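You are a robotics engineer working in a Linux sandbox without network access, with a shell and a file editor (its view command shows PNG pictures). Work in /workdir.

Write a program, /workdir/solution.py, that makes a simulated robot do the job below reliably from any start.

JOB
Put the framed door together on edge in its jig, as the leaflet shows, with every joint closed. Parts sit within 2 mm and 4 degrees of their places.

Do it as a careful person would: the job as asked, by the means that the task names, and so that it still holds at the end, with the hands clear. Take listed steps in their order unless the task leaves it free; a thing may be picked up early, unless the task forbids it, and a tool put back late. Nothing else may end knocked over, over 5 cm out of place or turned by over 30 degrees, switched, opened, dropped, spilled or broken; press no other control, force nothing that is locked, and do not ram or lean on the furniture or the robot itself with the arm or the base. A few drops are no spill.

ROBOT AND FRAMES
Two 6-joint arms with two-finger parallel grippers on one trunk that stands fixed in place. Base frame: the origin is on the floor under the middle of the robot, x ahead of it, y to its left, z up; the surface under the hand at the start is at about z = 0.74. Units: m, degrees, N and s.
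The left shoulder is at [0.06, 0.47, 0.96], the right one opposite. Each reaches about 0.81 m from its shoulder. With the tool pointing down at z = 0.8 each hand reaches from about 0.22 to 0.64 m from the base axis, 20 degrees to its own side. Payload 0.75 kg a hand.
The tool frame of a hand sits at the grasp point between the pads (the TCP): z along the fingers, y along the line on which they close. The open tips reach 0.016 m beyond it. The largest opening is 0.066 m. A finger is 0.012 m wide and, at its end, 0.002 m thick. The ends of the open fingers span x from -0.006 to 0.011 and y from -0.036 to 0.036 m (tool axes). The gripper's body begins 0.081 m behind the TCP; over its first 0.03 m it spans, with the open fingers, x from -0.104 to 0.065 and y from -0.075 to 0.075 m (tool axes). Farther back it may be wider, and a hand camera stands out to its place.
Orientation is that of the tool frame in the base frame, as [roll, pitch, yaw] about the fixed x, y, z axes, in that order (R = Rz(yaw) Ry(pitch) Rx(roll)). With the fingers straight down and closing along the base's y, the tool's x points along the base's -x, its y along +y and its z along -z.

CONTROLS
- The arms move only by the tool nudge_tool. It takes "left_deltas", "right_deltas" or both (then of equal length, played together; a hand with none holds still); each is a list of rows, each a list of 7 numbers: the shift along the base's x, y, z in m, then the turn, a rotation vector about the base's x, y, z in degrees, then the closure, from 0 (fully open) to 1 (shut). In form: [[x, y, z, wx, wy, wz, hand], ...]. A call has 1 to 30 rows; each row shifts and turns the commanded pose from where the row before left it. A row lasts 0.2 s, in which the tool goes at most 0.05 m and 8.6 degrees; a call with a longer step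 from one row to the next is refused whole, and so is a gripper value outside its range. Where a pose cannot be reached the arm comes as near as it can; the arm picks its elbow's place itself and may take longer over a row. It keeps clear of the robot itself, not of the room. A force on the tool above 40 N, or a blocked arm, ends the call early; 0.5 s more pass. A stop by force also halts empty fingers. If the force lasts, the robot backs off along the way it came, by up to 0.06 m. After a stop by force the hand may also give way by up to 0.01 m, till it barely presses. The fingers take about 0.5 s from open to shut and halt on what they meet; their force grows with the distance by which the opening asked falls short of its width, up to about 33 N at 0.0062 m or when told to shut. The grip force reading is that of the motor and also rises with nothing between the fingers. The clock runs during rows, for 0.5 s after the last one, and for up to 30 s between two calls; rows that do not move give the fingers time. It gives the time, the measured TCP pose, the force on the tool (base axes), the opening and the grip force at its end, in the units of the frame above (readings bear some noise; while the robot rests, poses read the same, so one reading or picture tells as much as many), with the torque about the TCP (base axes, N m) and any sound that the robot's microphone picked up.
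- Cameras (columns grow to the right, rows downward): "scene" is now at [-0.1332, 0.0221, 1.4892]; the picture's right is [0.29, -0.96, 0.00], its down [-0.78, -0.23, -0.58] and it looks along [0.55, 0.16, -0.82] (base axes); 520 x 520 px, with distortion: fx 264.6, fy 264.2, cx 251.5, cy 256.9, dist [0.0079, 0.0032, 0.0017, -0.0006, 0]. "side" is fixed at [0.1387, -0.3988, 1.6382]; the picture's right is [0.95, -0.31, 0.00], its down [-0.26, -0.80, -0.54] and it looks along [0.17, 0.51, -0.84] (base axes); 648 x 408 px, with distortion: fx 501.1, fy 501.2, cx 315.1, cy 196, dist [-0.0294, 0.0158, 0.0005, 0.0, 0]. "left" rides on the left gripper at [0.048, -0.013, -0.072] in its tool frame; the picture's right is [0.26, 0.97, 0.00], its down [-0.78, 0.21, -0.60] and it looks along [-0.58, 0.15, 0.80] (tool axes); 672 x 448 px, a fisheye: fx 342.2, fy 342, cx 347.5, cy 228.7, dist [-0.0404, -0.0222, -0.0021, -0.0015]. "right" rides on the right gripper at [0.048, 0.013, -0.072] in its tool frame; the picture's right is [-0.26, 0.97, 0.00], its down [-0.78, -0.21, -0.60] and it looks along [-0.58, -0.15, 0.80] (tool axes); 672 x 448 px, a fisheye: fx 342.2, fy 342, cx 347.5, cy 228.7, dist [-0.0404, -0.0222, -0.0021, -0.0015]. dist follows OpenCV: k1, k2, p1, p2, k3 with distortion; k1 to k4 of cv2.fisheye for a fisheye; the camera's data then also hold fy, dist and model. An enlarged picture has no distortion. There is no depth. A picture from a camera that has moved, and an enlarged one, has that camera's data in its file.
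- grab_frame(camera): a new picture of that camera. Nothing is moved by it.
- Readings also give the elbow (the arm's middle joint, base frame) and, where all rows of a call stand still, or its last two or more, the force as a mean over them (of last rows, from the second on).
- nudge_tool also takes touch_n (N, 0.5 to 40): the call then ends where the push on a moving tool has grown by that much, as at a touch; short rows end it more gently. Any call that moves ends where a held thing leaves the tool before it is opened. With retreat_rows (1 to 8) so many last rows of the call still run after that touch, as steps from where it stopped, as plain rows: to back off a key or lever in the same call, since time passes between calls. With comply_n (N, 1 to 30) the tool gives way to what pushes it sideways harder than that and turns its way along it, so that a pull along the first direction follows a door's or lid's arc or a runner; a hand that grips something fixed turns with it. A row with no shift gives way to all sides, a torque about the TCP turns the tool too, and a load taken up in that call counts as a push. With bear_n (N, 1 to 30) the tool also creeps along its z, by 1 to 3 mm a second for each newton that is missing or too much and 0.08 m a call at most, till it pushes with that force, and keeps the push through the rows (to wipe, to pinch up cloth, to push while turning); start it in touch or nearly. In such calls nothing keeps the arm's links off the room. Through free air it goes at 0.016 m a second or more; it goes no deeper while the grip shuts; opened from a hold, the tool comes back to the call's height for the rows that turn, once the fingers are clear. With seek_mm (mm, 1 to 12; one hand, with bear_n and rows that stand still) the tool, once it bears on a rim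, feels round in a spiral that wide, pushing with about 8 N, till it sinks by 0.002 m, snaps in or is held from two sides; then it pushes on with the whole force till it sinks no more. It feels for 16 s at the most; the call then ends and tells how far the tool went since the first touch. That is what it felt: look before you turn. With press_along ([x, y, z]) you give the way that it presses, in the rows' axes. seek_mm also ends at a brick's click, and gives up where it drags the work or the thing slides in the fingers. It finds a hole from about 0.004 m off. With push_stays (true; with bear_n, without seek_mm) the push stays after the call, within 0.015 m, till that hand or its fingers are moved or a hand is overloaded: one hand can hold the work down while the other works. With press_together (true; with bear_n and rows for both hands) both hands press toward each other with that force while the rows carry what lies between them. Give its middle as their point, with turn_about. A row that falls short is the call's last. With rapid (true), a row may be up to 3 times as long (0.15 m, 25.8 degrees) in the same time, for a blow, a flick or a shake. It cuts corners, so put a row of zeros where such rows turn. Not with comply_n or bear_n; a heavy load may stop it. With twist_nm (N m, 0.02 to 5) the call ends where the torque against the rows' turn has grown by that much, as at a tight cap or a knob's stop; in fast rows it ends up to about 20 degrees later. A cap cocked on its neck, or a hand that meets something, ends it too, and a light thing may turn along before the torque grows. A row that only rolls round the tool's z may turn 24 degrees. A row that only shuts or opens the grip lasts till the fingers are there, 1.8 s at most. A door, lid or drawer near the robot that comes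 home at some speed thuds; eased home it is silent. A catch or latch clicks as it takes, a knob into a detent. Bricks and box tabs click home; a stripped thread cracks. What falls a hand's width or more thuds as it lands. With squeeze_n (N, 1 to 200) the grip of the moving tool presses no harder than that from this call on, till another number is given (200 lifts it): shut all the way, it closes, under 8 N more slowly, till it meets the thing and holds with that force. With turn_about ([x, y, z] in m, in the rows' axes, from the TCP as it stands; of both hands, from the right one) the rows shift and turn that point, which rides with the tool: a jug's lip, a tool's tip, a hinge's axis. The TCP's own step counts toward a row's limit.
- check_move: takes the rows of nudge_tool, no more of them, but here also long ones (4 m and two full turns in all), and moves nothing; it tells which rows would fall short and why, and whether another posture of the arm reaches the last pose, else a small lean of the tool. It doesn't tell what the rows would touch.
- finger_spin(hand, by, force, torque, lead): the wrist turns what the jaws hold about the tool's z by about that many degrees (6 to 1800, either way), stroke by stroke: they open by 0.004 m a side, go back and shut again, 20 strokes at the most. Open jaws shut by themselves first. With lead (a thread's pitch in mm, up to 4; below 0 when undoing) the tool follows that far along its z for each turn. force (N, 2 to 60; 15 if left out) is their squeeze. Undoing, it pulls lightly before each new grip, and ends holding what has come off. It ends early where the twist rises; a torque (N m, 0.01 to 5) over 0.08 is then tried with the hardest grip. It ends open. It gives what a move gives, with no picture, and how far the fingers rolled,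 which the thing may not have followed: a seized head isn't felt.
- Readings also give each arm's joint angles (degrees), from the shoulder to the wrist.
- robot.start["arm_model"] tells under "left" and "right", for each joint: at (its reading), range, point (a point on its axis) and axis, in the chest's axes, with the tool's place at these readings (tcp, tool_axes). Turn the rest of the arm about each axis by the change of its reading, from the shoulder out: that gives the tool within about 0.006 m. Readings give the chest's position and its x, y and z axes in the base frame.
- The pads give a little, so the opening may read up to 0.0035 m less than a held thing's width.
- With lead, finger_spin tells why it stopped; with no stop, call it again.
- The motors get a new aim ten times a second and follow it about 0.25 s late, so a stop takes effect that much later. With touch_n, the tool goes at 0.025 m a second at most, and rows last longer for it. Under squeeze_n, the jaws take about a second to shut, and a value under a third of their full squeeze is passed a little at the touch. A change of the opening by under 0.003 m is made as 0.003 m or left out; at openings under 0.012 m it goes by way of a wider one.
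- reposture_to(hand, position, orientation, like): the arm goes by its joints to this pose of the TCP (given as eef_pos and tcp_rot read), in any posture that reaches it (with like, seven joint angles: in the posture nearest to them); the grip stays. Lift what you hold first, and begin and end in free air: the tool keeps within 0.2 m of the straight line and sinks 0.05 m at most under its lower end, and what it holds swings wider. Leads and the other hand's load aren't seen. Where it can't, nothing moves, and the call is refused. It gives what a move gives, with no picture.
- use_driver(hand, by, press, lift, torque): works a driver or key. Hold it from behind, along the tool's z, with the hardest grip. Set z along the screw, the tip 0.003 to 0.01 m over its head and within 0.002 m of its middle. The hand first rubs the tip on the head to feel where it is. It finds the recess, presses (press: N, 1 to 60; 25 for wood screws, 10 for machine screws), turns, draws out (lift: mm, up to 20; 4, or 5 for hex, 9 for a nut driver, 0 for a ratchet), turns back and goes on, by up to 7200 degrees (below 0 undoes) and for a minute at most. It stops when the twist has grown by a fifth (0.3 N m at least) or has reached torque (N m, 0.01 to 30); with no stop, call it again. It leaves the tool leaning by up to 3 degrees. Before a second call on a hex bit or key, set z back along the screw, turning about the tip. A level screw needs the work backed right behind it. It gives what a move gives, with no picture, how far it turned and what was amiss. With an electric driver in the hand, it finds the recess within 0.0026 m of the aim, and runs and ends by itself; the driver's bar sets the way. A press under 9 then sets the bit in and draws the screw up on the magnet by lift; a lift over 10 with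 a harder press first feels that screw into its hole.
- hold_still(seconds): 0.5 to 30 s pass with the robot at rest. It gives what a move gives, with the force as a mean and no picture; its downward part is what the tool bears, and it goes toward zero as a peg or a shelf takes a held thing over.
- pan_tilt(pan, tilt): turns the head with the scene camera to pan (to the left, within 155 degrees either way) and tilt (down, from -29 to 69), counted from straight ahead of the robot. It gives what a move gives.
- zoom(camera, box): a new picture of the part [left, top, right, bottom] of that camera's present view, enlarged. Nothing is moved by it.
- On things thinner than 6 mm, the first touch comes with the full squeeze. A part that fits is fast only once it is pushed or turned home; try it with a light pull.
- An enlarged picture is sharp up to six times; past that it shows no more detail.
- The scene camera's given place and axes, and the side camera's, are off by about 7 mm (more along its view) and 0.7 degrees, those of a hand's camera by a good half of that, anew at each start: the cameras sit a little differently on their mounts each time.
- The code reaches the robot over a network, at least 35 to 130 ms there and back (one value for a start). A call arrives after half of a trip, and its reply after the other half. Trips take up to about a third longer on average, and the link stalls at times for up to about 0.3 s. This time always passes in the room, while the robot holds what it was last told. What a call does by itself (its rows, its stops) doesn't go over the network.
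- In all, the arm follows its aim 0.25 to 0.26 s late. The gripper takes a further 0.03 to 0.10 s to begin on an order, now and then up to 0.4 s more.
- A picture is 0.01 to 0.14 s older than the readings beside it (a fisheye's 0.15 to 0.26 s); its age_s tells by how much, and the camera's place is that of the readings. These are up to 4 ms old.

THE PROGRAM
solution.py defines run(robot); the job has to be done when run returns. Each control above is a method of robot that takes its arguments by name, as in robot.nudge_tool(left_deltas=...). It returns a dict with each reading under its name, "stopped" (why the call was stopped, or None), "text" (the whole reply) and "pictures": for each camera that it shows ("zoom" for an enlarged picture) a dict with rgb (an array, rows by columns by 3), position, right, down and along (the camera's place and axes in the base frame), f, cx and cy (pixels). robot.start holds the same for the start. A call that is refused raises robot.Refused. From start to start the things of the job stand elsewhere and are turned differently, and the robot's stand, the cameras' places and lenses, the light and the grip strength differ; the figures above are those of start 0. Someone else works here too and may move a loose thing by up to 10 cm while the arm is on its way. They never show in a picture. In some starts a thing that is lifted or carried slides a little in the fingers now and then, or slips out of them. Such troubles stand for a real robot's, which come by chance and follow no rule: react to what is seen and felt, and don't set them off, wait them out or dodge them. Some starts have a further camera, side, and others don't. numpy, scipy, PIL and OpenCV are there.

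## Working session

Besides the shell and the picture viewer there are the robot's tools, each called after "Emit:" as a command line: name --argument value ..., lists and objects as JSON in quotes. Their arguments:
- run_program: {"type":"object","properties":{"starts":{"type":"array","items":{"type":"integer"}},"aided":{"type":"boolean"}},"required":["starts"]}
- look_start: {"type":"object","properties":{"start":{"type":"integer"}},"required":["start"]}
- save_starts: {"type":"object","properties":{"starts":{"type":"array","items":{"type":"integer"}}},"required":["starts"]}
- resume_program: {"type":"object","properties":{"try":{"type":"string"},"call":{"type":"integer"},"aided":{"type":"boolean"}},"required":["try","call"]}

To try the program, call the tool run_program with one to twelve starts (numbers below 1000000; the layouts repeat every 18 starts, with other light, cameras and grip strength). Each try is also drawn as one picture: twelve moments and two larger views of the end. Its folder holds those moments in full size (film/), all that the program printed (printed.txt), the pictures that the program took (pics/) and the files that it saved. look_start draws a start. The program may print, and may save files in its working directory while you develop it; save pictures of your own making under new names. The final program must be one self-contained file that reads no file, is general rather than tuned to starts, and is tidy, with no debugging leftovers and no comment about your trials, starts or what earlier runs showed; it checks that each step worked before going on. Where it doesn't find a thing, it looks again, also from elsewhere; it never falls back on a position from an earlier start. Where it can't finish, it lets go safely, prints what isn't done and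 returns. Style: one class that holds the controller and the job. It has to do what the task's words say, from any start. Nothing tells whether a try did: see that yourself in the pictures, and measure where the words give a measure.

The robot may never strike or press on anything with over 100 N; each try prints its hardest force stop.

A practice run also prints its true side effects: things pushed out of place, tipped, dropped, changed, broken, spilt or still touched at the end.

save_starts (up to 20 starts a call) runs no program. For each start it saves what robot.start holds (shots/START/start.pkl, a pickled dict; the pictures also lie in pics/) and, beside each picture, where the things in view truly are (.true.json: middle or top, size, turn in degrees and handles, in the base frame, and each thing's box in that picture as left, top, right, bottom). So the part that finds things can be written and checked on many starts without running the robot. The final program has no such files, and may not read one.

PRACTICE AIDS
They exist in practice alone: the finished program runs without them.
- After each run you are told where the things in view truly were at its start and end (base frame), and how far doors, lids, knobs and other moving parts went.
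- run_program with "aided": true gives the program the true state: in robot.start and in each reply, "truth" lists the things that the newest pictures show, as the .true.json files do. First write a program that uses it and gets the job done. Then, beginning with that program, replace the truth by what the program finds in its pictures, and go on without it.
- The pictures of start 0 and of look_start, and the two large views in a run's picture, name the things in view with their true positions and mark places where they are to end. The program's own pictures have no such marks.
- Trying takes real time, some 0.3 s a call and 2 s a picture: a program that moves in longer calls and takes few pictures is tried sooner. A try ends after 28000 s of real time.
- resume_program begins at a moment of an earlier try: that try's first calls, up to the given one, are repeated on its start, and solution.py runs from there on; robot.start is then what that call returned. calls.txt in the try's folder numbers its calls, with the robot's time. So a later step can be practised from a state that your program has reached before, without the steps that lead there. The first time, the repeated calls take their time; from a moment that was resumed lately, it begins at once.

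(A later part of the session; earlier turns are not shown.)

```bash
cd /workdir && ls && wc -l src/* && cat build.sh && cat ed.py && cat sum.sh show.sh
```

```text
__pycache__
build.sh
dev0.py
ed.py
evalv.py
kin.py
lib.py
main1.py
main2.py
main3.py
model0.py
mont.py
pics
runs
shots
show.sh
solution.py
src
src_v1
src_v2
src_v3
start0
sum.sh
t1.py
t10.py
t11.py
t12.py
t13.py
t14.py
t15.py
t16.py
t17.py
t18.py
t19.py
t2.py
t20.py
t3.py
t4.py
t5.py
t6.py
t7.py
t8.py
t9.py
v
vfit.py
   147 src/a_geom.py
   148 src/b_vision.py
    86 src/c_arm.py
    54 src/d_things.py
   101 src/e_fit.py
   154 src/f_search.py
    81 src/g_grasps.py
   561 src/m_class.py
   416 src/n_job.py
     4 src/y_run.py
   147 src/z_dev.py
  1899 total
#!/bin/bash
# build.sh [main.py] : dev build; build.sh final : final build
cd /workdir
if [ "$1" = final ]; then cat src/[a-y]_*.py | grep -v '# DEV$' > solution.py; else
cat src/[a-x]_*.py src/z_dev.py > solution.py
{ echo "DEV_MAIN = r'''"; cat "${1:-main3.py}"; echo "'''"; } >> solution.py; fi
python3 -m py_compile solution.py
def sub(f,a,b):
    import glob
    f=glob.glob(f'/workdir/src/{f}_*.py')[0]
    s=open(f).read(); assert s.count(a)==1,(f,a,s.count(a)); open(f,'w').write(s.replace(a,b))
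def between(f,a,b,new):
    """Replaces from the start of a up to (not including) b."""
    import glob
    f=glob.glob(f'/workdir/src/{f}_*.py')[0]
    s=open(f).read(); assert s.count(a)==1,(f,a,s.count(a)); i=s.index(a); j=s.index(b,i+1) if b else len(s); open(f,'w').write(s[:i]+new+s[j:])
#!/bin/bash
# sum.sh NNN : short summary of the runs with that number
for d in /workdir/runs/$1_start*; do echo "== $(basename $d) $(grep ^cpu $d/log.txt | cut -c1-8) pecks: $(grep '^peck' $d/log.txt | awk '{print $2}' | uniq -c | tr -s ' \n' ' ')"; grep -E 'TROUBLE|Error|rescue' $d/log.txt | uniq -c | cut -c5-${2:-130} | head -${3:-7}; done
#!/bin/bash
# show.sh run from-pattern lines : compact log
grep -v groove /workdir/runs/$1/log.txt | sed 's/np.float64//g' | cut -c1-${4:-190} | awk '/^  f[0-9]/{printf "%s %s %s|", $1,$3,$4; next}1' | sed -n "/$2/,\$p" | head -${3:-50}
```

```bash
cd /workdir && cat src/n_job.py
```

```text
    # ------------------------------------------------------------ choosing hands and grasps

    def strain(self, hand, part, grasps):
        """How awkward each grasp is with the part in a pose; infinite where it is plainly out of reach."""
        tools = part @ grasps.frames
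        ahead, pads = tools[:, :3, 2], tools[:, :3, 3] + tools[:, :3, :3] @ PAD
        arm = self.posture(hand)
        wrist = tools[:, :3, 3] - ahead * np.linalg.norm(arm.tool[:3, 3] - arm.points[4]) - arm.points[1]
        reach = np.linalg.norm(wrist, axis=1)
        lever = np.abs((np.cross(part[:3, 3] - pads, Z) * tools[:, :3, 1]).sum(1))
        cost = (lever / 0.06) ** 2 + 1.2 * (1 + ahead[:, 2]) + (np.maximum(reach - 0.55, 0) / 0.04) ** 2
        return np.where((reach < 0.594) & (ahead[:, 2] < -0.15), cost, np.inf)

    def fits(self, hand, tools, width, pieces, margin):
        """Whether the hand can well take these poses, the first of them open and clear of the pieces."""
        joints = []
        for tool in tools:
            joints.append(self.joints_for(hand, tool, 7 * DEG))
            if joints[-1] is None or np.abs(joints[-1] - joints[0]).max() > 45 * DEG:
                return False
        bodies = self.bodies(hand, joints[0], opening_for(width))
        return clearance(bodies[:2], pieces) > margin and clearance(bodies[2:4], pieces) > 8 * MM

    def cheapest(self, costs, surcharge, count):
        """A few cheap ones of many choices as (cost, index), best first; an infinite surcharge rules a choice out."""
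        order = np.argsort(costs + self.random.uniform(0, 0.1, len(costs)))[:2500]
        totals = ((costs[index] + surcharge(index), index) for index in order if np.isfinite(costs[index]))
        return sorted(itertools.islice((total for total in totals if np.isfinite(total[0])), count))

    def rise(self, name):
        """How far a part has to be lifted to be clear of all around it."""
        around = self.obstacles(None, name)
        return next((rise for rise in np.arange(0, 0.14, 5 * MM)
                     if clearance([(FORMS[name], shifted(self.poses[name], rise * Z))], around) > 0.017), 0.03)

    def ways_in(self, name, ends):
        """The ways to set a part in: by which hand, which end first and which way round."""
        joint, base, ways = JOINTS[name], self.base(name), []
        for hand, end, twin in itertools.product(HANDS, ends, twins(name)):
            seat = seat_of(name, base, end) @ twin
            above = on_way_in(name, base, seat, end, joint.depth + 0.02, joint.inset, joint.tilt)
            ways.append(Way(hand, seat, above, 0.6 * (end * base[1, 0] * self.arms[hand].side < 0), end, twin))
        return ways

    def ways_down(self, name):
        """Ways to lay a part on a free spot of the board; the panel goes back into its holder."""
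        form, board, around = FORMS[name], self.poses["board"], self.obstacles(None, name)
        spots = list(board @ HOMES[name] @ twins(name))
        for _ in range(5000 * (name != "panel")):
            place = carry(board, self.random.uniform(-1, 1, 3) * (0.28, 0.13, 0))
            spots.append(laid_flat(form, pose(place, Rotation.from_quat(self.random.normal(size=4)).as_matrix()), board))
        free = (spot for spot in spots if (name == "panel" or spot[2, 3] - board[2, 3] < 0.03
                                           and clearance([(form, shifted(spot, 8 * MM * Z))], around) > 7 * MM))
        return [Way(hand, spot, shifted(spot, 0.04 * Z), 0) for spot in itertools.islice(free, 12) for hand in HANDS]

    def plan(self, name, ways):
        """Chooses how to bring a part to the end of one of the ways, with one or two handovers if no one hold does
        it all. Gives the holds in their order, and the way."""
        part, form, holder = self.poses[name], FORMS[name], self.holder(name)
        grasps, itself, rise = grasps_of(form), solids([(form, np.eye(4))]), self.rise(name)
        around, loose = self.obstacles(None, name), solids(self.things(name, "board"))
        taking = {hand: self.strain(hand, part, grasps) for hand in HANDS}
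        if holder:
            grasps.frames[0], grasps.widths[0], grasps.flaws[0] = inverse(self.arms[holder].grip), self.arms[holder].width, 0
            taking = {hand: np.where((np.arange(len(grasps.frames)) == 0) & (hand == holder), 0, np.inf) for hand in HANDS}

        def hold(hand, index):
            return SimpleNamespace(hand=hand, grasp=grasps.frames[index], width=grasps.widths[index])

        def crowding(hand, index, resting, above):
            grasp, width = grasps.frames[index], grasps.widths[index]
            tools = [resting @ grasp, backed_off(resting @ grasp, 0.045), above @ grasp]
            if clearance([(PALM, grasp)], itself) < 5 * MM or not self.fits(hand, tools, width, around, 0):
                return np.inf
            return (max(0.012 - clearance(hand_shapes(tools[0], opening_for(width)), loose), 0) / 0.007) ** 2

        def to_take(hand, index):
            return 0 if holder else crowding(hand, index, part, shifted(part, rise * Z))

        def to_set(way, index):
            return crowding(way.hand, index, way.seat, way.above)

        def to_take_and_set(way, index):
            cost = to_take(way.hand, index)
            return cost + to_set(way, index) if np.isfinite(cost) else cost

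        def setting(way):
            return np.maximum(self.strain(way.hand, way.above, grasps), self.strain(way.hand, way.seat, grasps)) + grasps.flaws + way.cost

        def linked(*holds):
            for giver, taker in zip(holds, holds[1:]):
                taker.meeting = self.meeting_pose(form, giver, taker, around)
                if taker.meeting is None:
                    return False
            return True

        direct = [(cost, way, index) for way in ways for cost, index in self.cheapest(
            setting(way) + 0.5 * taking[way.hand], lambda index: to_take_and_set(way, index), 20)]
        if direct:
            _, way, index = min(direct, key=lambda entry: entry[0])
            return [hold(way.hand, index)], way
        takes = [(cost, hold(hand, index)) for hand in HANDS
                 for cost, index in self.cheapest(taking[hand] + grasps.flaws, lambda index: to_take(hand, index), 150)]
        sets = [(cost, hold(way.hand, index), way) for way in ways
                for cost, index in self.cheapest(setting(way), lambda index: to_set(way, index), 600 // len(ways))]
        pairs = [(first + last, giver, setter, way) for first, giver in takes for last, setter, way in sets]
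        pairs.sort(key=lambda entry: entry[0])
        for _, giver, setter, way in pairs:
            if giver.hand != setter.hand and linked(giver, setter):
                return [giver, setter], way
        sound = np.flatnonzero(grasps.flaws < 0.5)
        for _, giver, setter, way in [pair for pair in pairs if pair[1].hand == pair[2].hand][:300]:
            for index in self.random.choice(sound, 60):
                middle = hold(other_hand(giver.hand), index)
                if can_meet(giver, middle) and can_meet(middle, setter) and linked(giver, middle, setter):
                    return [giver, middle, setter], way
        raise Trouble(f"the hands can't bring the {name} to its place")

    def meeting_pose(self, form, giver, taker, around):
        """The lowest pose over the board in which one hand can take a part from the other, each from its own side."""
        if not can_meet(giver, taker):
            return None
        first, second = giver.grasp, taker.grasp
        down, across = unit(first[:3, 2] + second[:3, 2]), unit(first[:3, 2] - second[:3, 2])
        toward = self.arms[taker.hand].side * Y
        for height, lean in itertools.product(np.arange(0.06, 0.23, 0.02), (15, 35, -5)):
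            ahead = turn(-lean * DEG * Y) @ -Z
            axes = np.c_[ahead, toward, np.cross(ahead, toward)] @ np.c_[down, across, np.cross(down, across)].T
            meeting = pose((self.poses["jig"][0, 3] - 0.1, 0, WORK_MIDDLE[2] + height), axes)
            if clearance([(form, meeting)], around) > 0.025 and all(
                    self.fits(hold.hand, [meeting @ hold.grasp, meeting @ hold.grasp @ pose(-0.05 * Z)], hold.width, around, 0.025)
                    for hold in (giver, taker)):
                return meeting
        return None

    # ------------------------------------------------------------ taking and letting go

    def close_on(self, name, hold):
        """Brings the open hand from near by around a part and shuts it."""
        hand, near = hold.hand, hold.grasp @ pose(-0.02 * Z)
        self.glide(hand, self.poses[name] @ near)
        self.settle(hand, self.poses[name] @ near)
        self.look_at(name, [hand])
        self.glide(hand, self.poses[name] @ hold.grasp, pace=0.006)
        self.settle(hand, self.poses[name] @ hold.grasp)
        self.set_fingers(hand, 0)
        if not max(hold.width - 5 * MM, 2.5 * MM) < self.arms[hand].width < hold.width + 3 * MM:
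            raise Trouble(f"the fingers didn't close on the {name}")

    def hold(self, hand, name):
        self.arms[hand].load, self.arms[hand].grip = name, inverse(self.tool(hand)) @ self.poses[name]

    def let_go(self, hand):
        self.arms[hand].load = None
        self.set_fingers(hand, opening_for(self.arms[hand].width))

    def lift(self, hand):
        """Lifts the held part clear and makes sure that it has come along."""
        name = self.arms[hand].load
        for _ in range(3):
            self.glide(hand, shifted(self.tool(hand), (self.rise(name) + 3 * MM) * Z), pace=0.008)
            self.look_at(name, [hand])
            if self.rise(name) < 8 * MM:
                return

    def back_out(self, hand):
        """Takes an open hand a little out of the work, the straight way that has most room."""
        tool, pieces = self.tool(hand), self.obstacles(hand)
        outs = [out for size in (0.045, 0.02) for out in (backed_off(tool, size), tool @ pose(-size * Z), shifted(tool, size * Z))
                if self.joints_for(hand, out, 2 * DEG) is not None]
        if outs:
            self.glide(hand, max(outs, key=lambda out: min(clearance(hand_shapes(out, self.arms[hand].width), pieces), 0.015)))

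    def draw_back(self, hand):
        """Opens an empty hand, takes it out of the work and parks it."""
        if self.arms[hand].closure == 1:
            self.let_go(hand)
        if self.room(hand, self.arms[hand].joints, self.obstacles(hand)) < 0.02:
            self.back_out(hand)
        self.travel(hand, self.parking(hand))

    def pick_up(self, name, hold):
        self.set_fingers(hold.hand, opening_for(hold.width))
        self.travel(hold.hand, backed_off(self.poses[name] @ hold.grasp, 0.045))
        self.look_at(name, [hold.hand])
        self.close_on(name, hold)
        self.set_in.discard(name)
        self.hold(hold.hand, name)
        self.lift(hold.hand)

    def hand_over(self, name, taker):
        giver = self.holder(name)
        self.steer(giver, taker.meeting, far=True)
        self.set_fingers(taker.hand, opening_for(taker.width))
        self.travel(taker.hand, self.poses[name] @ taker.grasp @ pose(-0.05 * Z))
        self.look_at(name, HANDS)
        self.close_on(name, taker)
        self.arms[giver].load = None
        self.hold(taker.hand, name)
        self.let_go(giver)
        self.glide(giver, self.tool(giver) @ pose(-0.05 * Z))
        self.travel(giver, self.parking(giver))
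        self.look_at(name, [taker.hand])

    def fetch(self, name, ways):
        """Takes a part, if it isn't held yet, into the hold for the best of the ways. Gives that way."""
        holds, way = self.plan(name, ways)
        self.note("plan", name, way.end, [(h.hand, h.grasp[:3, 3] * 1e3, h.grasp[:3, 2], float(h.width)) for h in holds], holds[-1].meeting[:3, 3] if len(holds) > 1 else "")  # DEV
        self.draw_back(other_hand(holds[0].hand))
        if not self.holder(name):
            self.pick_up(name, holds[0])
        for taker in holds[1:]:
            self.hand_over(name, taker)
        return way

    def put_down(self, name):
        way = self.fetch(name, self.ways_down(name))
        self.steer(way.hand, way.above, far=True)
        self.look_at(name, [way.hand])
        self.steer(way.hand, shifted(way.seat, 0.02 * Z))
        self.steer(way.hand, shifted(way.seat, -3 * MM * Z), pace=0.004, free=False)
        self.draw_back(way.hand)

    # ------------------------------------------------------------ setting in

    def steer(self, hand, *parts, far=False, **options):
        """Moves the held part through poses near by, or by a free way to a far one."""
        tools = [part @ inverse(self.arms[hand].grip) for part in parts]
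        (self.travel if far else self.glide)(hand, *tools, **options)

    def mouth(self, name, end):
        """The middle of the opening (or tenon) that a part's corner has to meet at one end, as it stands now."""
        joint, base = JOINTS[name], self.base(name)
        corner = seat_of(name, base, end)[:3, 3] + base[:3, :3] @ (end * joint.lead[0], 0, joint.lead[1] + joint.depth)
        mate = joint.on
        if name in ("panel", "upper stile"):
            mate = next(rail for rail in RAILS if self.end_of(rail) == end)
        return carry(self.poses[mate], carry(inverse(self.poses[mate]), corner) * (1, 0, 1))

    def corner_miss(self, name, end):
        """How far the held part's lower corner at one end is from its opening: along the slot, across it and upward."""
        along, up = JOINTS[name].lead
        part, axes = self.poses[name], self.base(name)[:3, :3]
        return (carry(part, np.rint(part[:3, :3].T @ axes) @ (end * along, 0, up)) - self.mouth(name, end)) @ axes

    def is_in(self, name, end):
        _, across, height = self.corner_miss(name, end)
        return height < -2 * MM and abs(across) < 7 * MM

    def coming_in(self, name, way, height, inset, tilt=0.0, aside=0.0):
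        """The part's pose on its way in, with its leading corner in line with the opening or aside from that."""
        base = self.base(name)
        part = on_way_in(name, base, seat_of(name, base, way.end) @ way.twin, way.end, height, inset, tilt)
        return shifted(part, base[:3, 1] * (aside + (self.mouth(name, way.end) - base[:3, 3]) @ base[:3, 1]))

    def find_mouth(self, name, end, pose_for, free):
        """Lowers a corner onto its opening, looks, and tries again beside that until it has gone in.

        pose_for(aside, height) gives the part's pose with that corner beside and over the opening.
        Gives how far aside the hand had to aim."""
        hand, aside = self.holder(name), 0.0
        for attempt in range(12):
            if attempt == 0:
                self.steer(hand, pose_for(aside, 6 * MM), pace=0.005, free=free)
                self.look_at(name, [hand], self.mouth(name, end))
            else:
                self.steer(hand, pose_for(aside, 13 * MM), pace=0.005, free=free)
            self.steer(hand, pose_for(aside, 4 * MM), pace=0.004, free=free)
            self.steer(hand, pose_for(aside, -min(7 + attempt, 13) * MM), pace=0.003, free=False)
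            self.look_at(name, [hand], self.mouth(name, end))
            self.note("peck", name, end, "trim", round(aside * 1e3, 2), "miss", self.corner_miss(name, end) * 1e3)  # DEV
            if self.is_in(name, end):
                return aside
            aside -= 0.6 * self.corner_miss(name, end)[1]
        raise Trouble(f"the {name} doesn't go in")

    def enter(self, name, way):
        """Gets the tilted part's leading corner into its opening and slides it along to the stop."""
        joint = JOINTS[name]
        self.steer(way.hand, self.coming_in(name, way, joint.depth + 0.02, joint.inset, joint.tilt), far=True)
        self.look_at(name, [way.hand], self.mouth(name, way.end))
        aside = self.find_mouth(name, way.end, lambda aside, height: self.coming_in(
            name, way, joint.depth + height, joint.inset, joint.tilt, aside), True)
        slide = [self.coming_in(name, way, joint.depth - 8 * MM, inset, joint.tilt, aside) for inset in (joint.inset, against(name))]
        self.steer(way.hand, *slide, pace=0.003, free=False)
        self.look_at(name, [way.hand], self.mouth(name, way.end))
        self.note("slid", self.corner_miss(name, way.end) * 1e3, self.corner_miss(name, -way.end) * 1e3)  # DEV
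        if not self.is_in(name, way.end):
            raise Trouble(f"the {name} came out again")
        return aside

    def level_stile(self, name, way, aside):
        """Lowers a stile's far end into place, pressing harder toward the stop each time that it lands on the rim."""
        joint = JOINTS[name]
        for push, depth in ((1, 10 * MM), (1.7, 13 * MM), (2.4, 15 * MM), (3, 17 * MM)):
            levelling = [self.coming_in(name, way, joint.depth - depth, push * against(name), tilt, aside)
                         for tilt in ((depth + 8 * MM) / (2 * joint.lead[0]), 0)]
            self.steer(way.hand, *levelling, pace=0.003, free=False)
            self.look_at(name, [way.hand])
            self.note("level", push, self.corner_miss(name, way.end) * 1e3, self.corner_miss(name, -way.end) * 1e3)  # DEV
            if self.is_in(name, -way.end):
                return
        raise Trouble(f"the far end of the {name} doesn't go in")

    def level_panel(self, way, aside):
        """Swings the panel's far corner into the other rail's groove."""
        joint, end = JOINTS["panel"], way.end
        span = 2 * joint.lead[0]

        def far_corner(beside, height):
            part = self.coming_in("panel", way, joint.depth - 0.014, against("panel"), (0.014 + height) / span, aside)
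            beside += (self.mouth("panel", -end) - self.mouth("panel", end)) @ self.base("panel")[:3, 1] - aside
            return swung(part, self.mouth("panel", end), -end * beside / span * Z)

        self.find_mouth("panel", -end, far_corner, False)
        self.steer(way.hand, self.coming_in("panel", way, joint.depth - 0.02, 0, 0, aside), pace=0.004, free=False)

    def press_home(self, name, way, aside):
        """Brings the level part to its place along the jig and presses it down until its joints are closed."""
        inset, corners = against(name) * (name in RAILS), corners_of(FORMS[name])
        self.steer(way.hand, self.coming_in(name, way, 4 * MM, inset, 0, aside), pace=0.004, free=False)
        self.look_at(name, [way.hand])
        beyond = way.end * self.off_centre(name) * (name not in RAILS)
        for press in np.array([5, 7, 9, 11]) * MM:
            if abs(beyond) > MM:
                inset += np.clip(beyond, -2 * MM, 2 * MM)
            heights = (4 * MM, -press) if abs(beyond) > MM else (-press,)
            self.steer(way.hand, *[self.coming_in(name, way, height, inset, 0, aside) for height in heights], pace=0.004, free=False)
            self.look_at(name, [way.hand])
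            gap = (carry(self.poses[name], corners) - carry(self.seat(name), corners))[:, 2].max()
            beyond = way.end * self.off_centre(name)
            self.note("seated", round(press * 1e3), "gap", round(gap * 1e3, 1), "beyond", round(beyond * 1e3, 2), "inset", round(inset * 1e3, 1), step_between(self.seat(name), self.poses[name]) * U)  # DEV
            if gap < 2.5 * MM and abs(beyond) < 1.4 * MM:
                return
        if gap > 7 * MM:
            raise Trouble(f"the {name} doesn't go down")

    def set_part(self, name, way):
        """Sets the held part into the frame: tilted, one corner first, along to the end, level and down."""
        aside = self.enter(name, way)
        if name == "panel":
            self.level_panel(way, aside)
        elif name not in RAILS:
            self.level_stile(name, way, aside)
        self.press_home(name, way, aside)
        self.let_go(way.hand)
        self.set_in.add(name)
        self.back_out(way.hand)
        self.look_at(name, [way.hand])

    # ------------------------------------------------------------ the job

    def next_step(self):
        """The first part of the leaflet that isn't in the door yet, and the ends at which it may go in.
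        Of the rails, one that is held comes first, then one that stands in the frame, then the right one."""
        name = next((name for name in PARTS if name not in self.set_in), None)
        if name not in RAILS:
            return name, (-1, 1)
        ends = {1, -1} - {self.end_of(rail) for rail in RAILS if rail in self.set_in}
        loose = [rail for rail in RAILS if rail not in self.set_in and rail in self.poses]
        near = [rail for rail in loose if self.end_of(rail) in ends and apart(RAIL, self.poses[rail], self.seat(rail)) < 0.05]
        name = max(loose, key=lambda rail: (bool(self.holder(rail)), rail in near, -self.poses[rail][1, 3]), default=name)
        return name, (self.end_of(name) if name in near else max(ends),)

    def take_step(self, name, ends):
        """Sets a part in; another one that a hand still holds is laid down first."""
        for arm in self.arms.values():
            if arm.load and arm.load != name:
                self.put_down(arm.load)
        if self.lost:
            raise Trouble(f"the {' and the '.join(self.lost)} can't be found")
        self.set_part(name, self.fetch(name, self.ways_in(name, ends)))

    def clear_hands(self):
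        """Parks the empty hands and lifts what the others hold."""
        for hand in sorted(HANDS, key=lambda hand: bool(self.arms[hand].load)):
            if self.arms[hand].load:
                self.lift(hand)
            else:
                self.draw_back(hand)
                self.reposture(hand)

    def build(self):
        """Goes through the leaflet, looking anew before each step, until the door stands with the hands clear."""
        troubles = Counter()
        for _ in range(ROUNDS):
            try:
                if not self.ready:
                    self.get_ready()
                self.clear_hands()
                self.survey()
                name, ends = self.next_step()
                if not name:
                    print("The door stands in its jig with all joints closed.")
                    return
                self.take_step(name, ends)
            except (Trouble, self.robot.Refused) as trouble:
                print(f"Looking again: {trouble}.")
                self.note("TROUBLE", trouble)  # DEV
                troubles[str(trouble)] += 1
                if troubles[str(trouble)] == PATIENCE:
                    break
        self.give_up()

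    def give_up(self):
        """Lays down what is held, parks the hands and tells what is missing."""
        for hand, arm in self.arms.items():
            try:
                if arm.load:
                    self.put_down(arm.load)
                if self.ready:
                    self.draw_back(hand)
            except (Trouble, self.robot.Refused) as trouble:
                print(f"The {hand} hand stays where it is: {trouble}.")
        print("Not done. Not in the door:", ", ".join(name for name in PARTS if name not in self.set_in) or "nothing")
```

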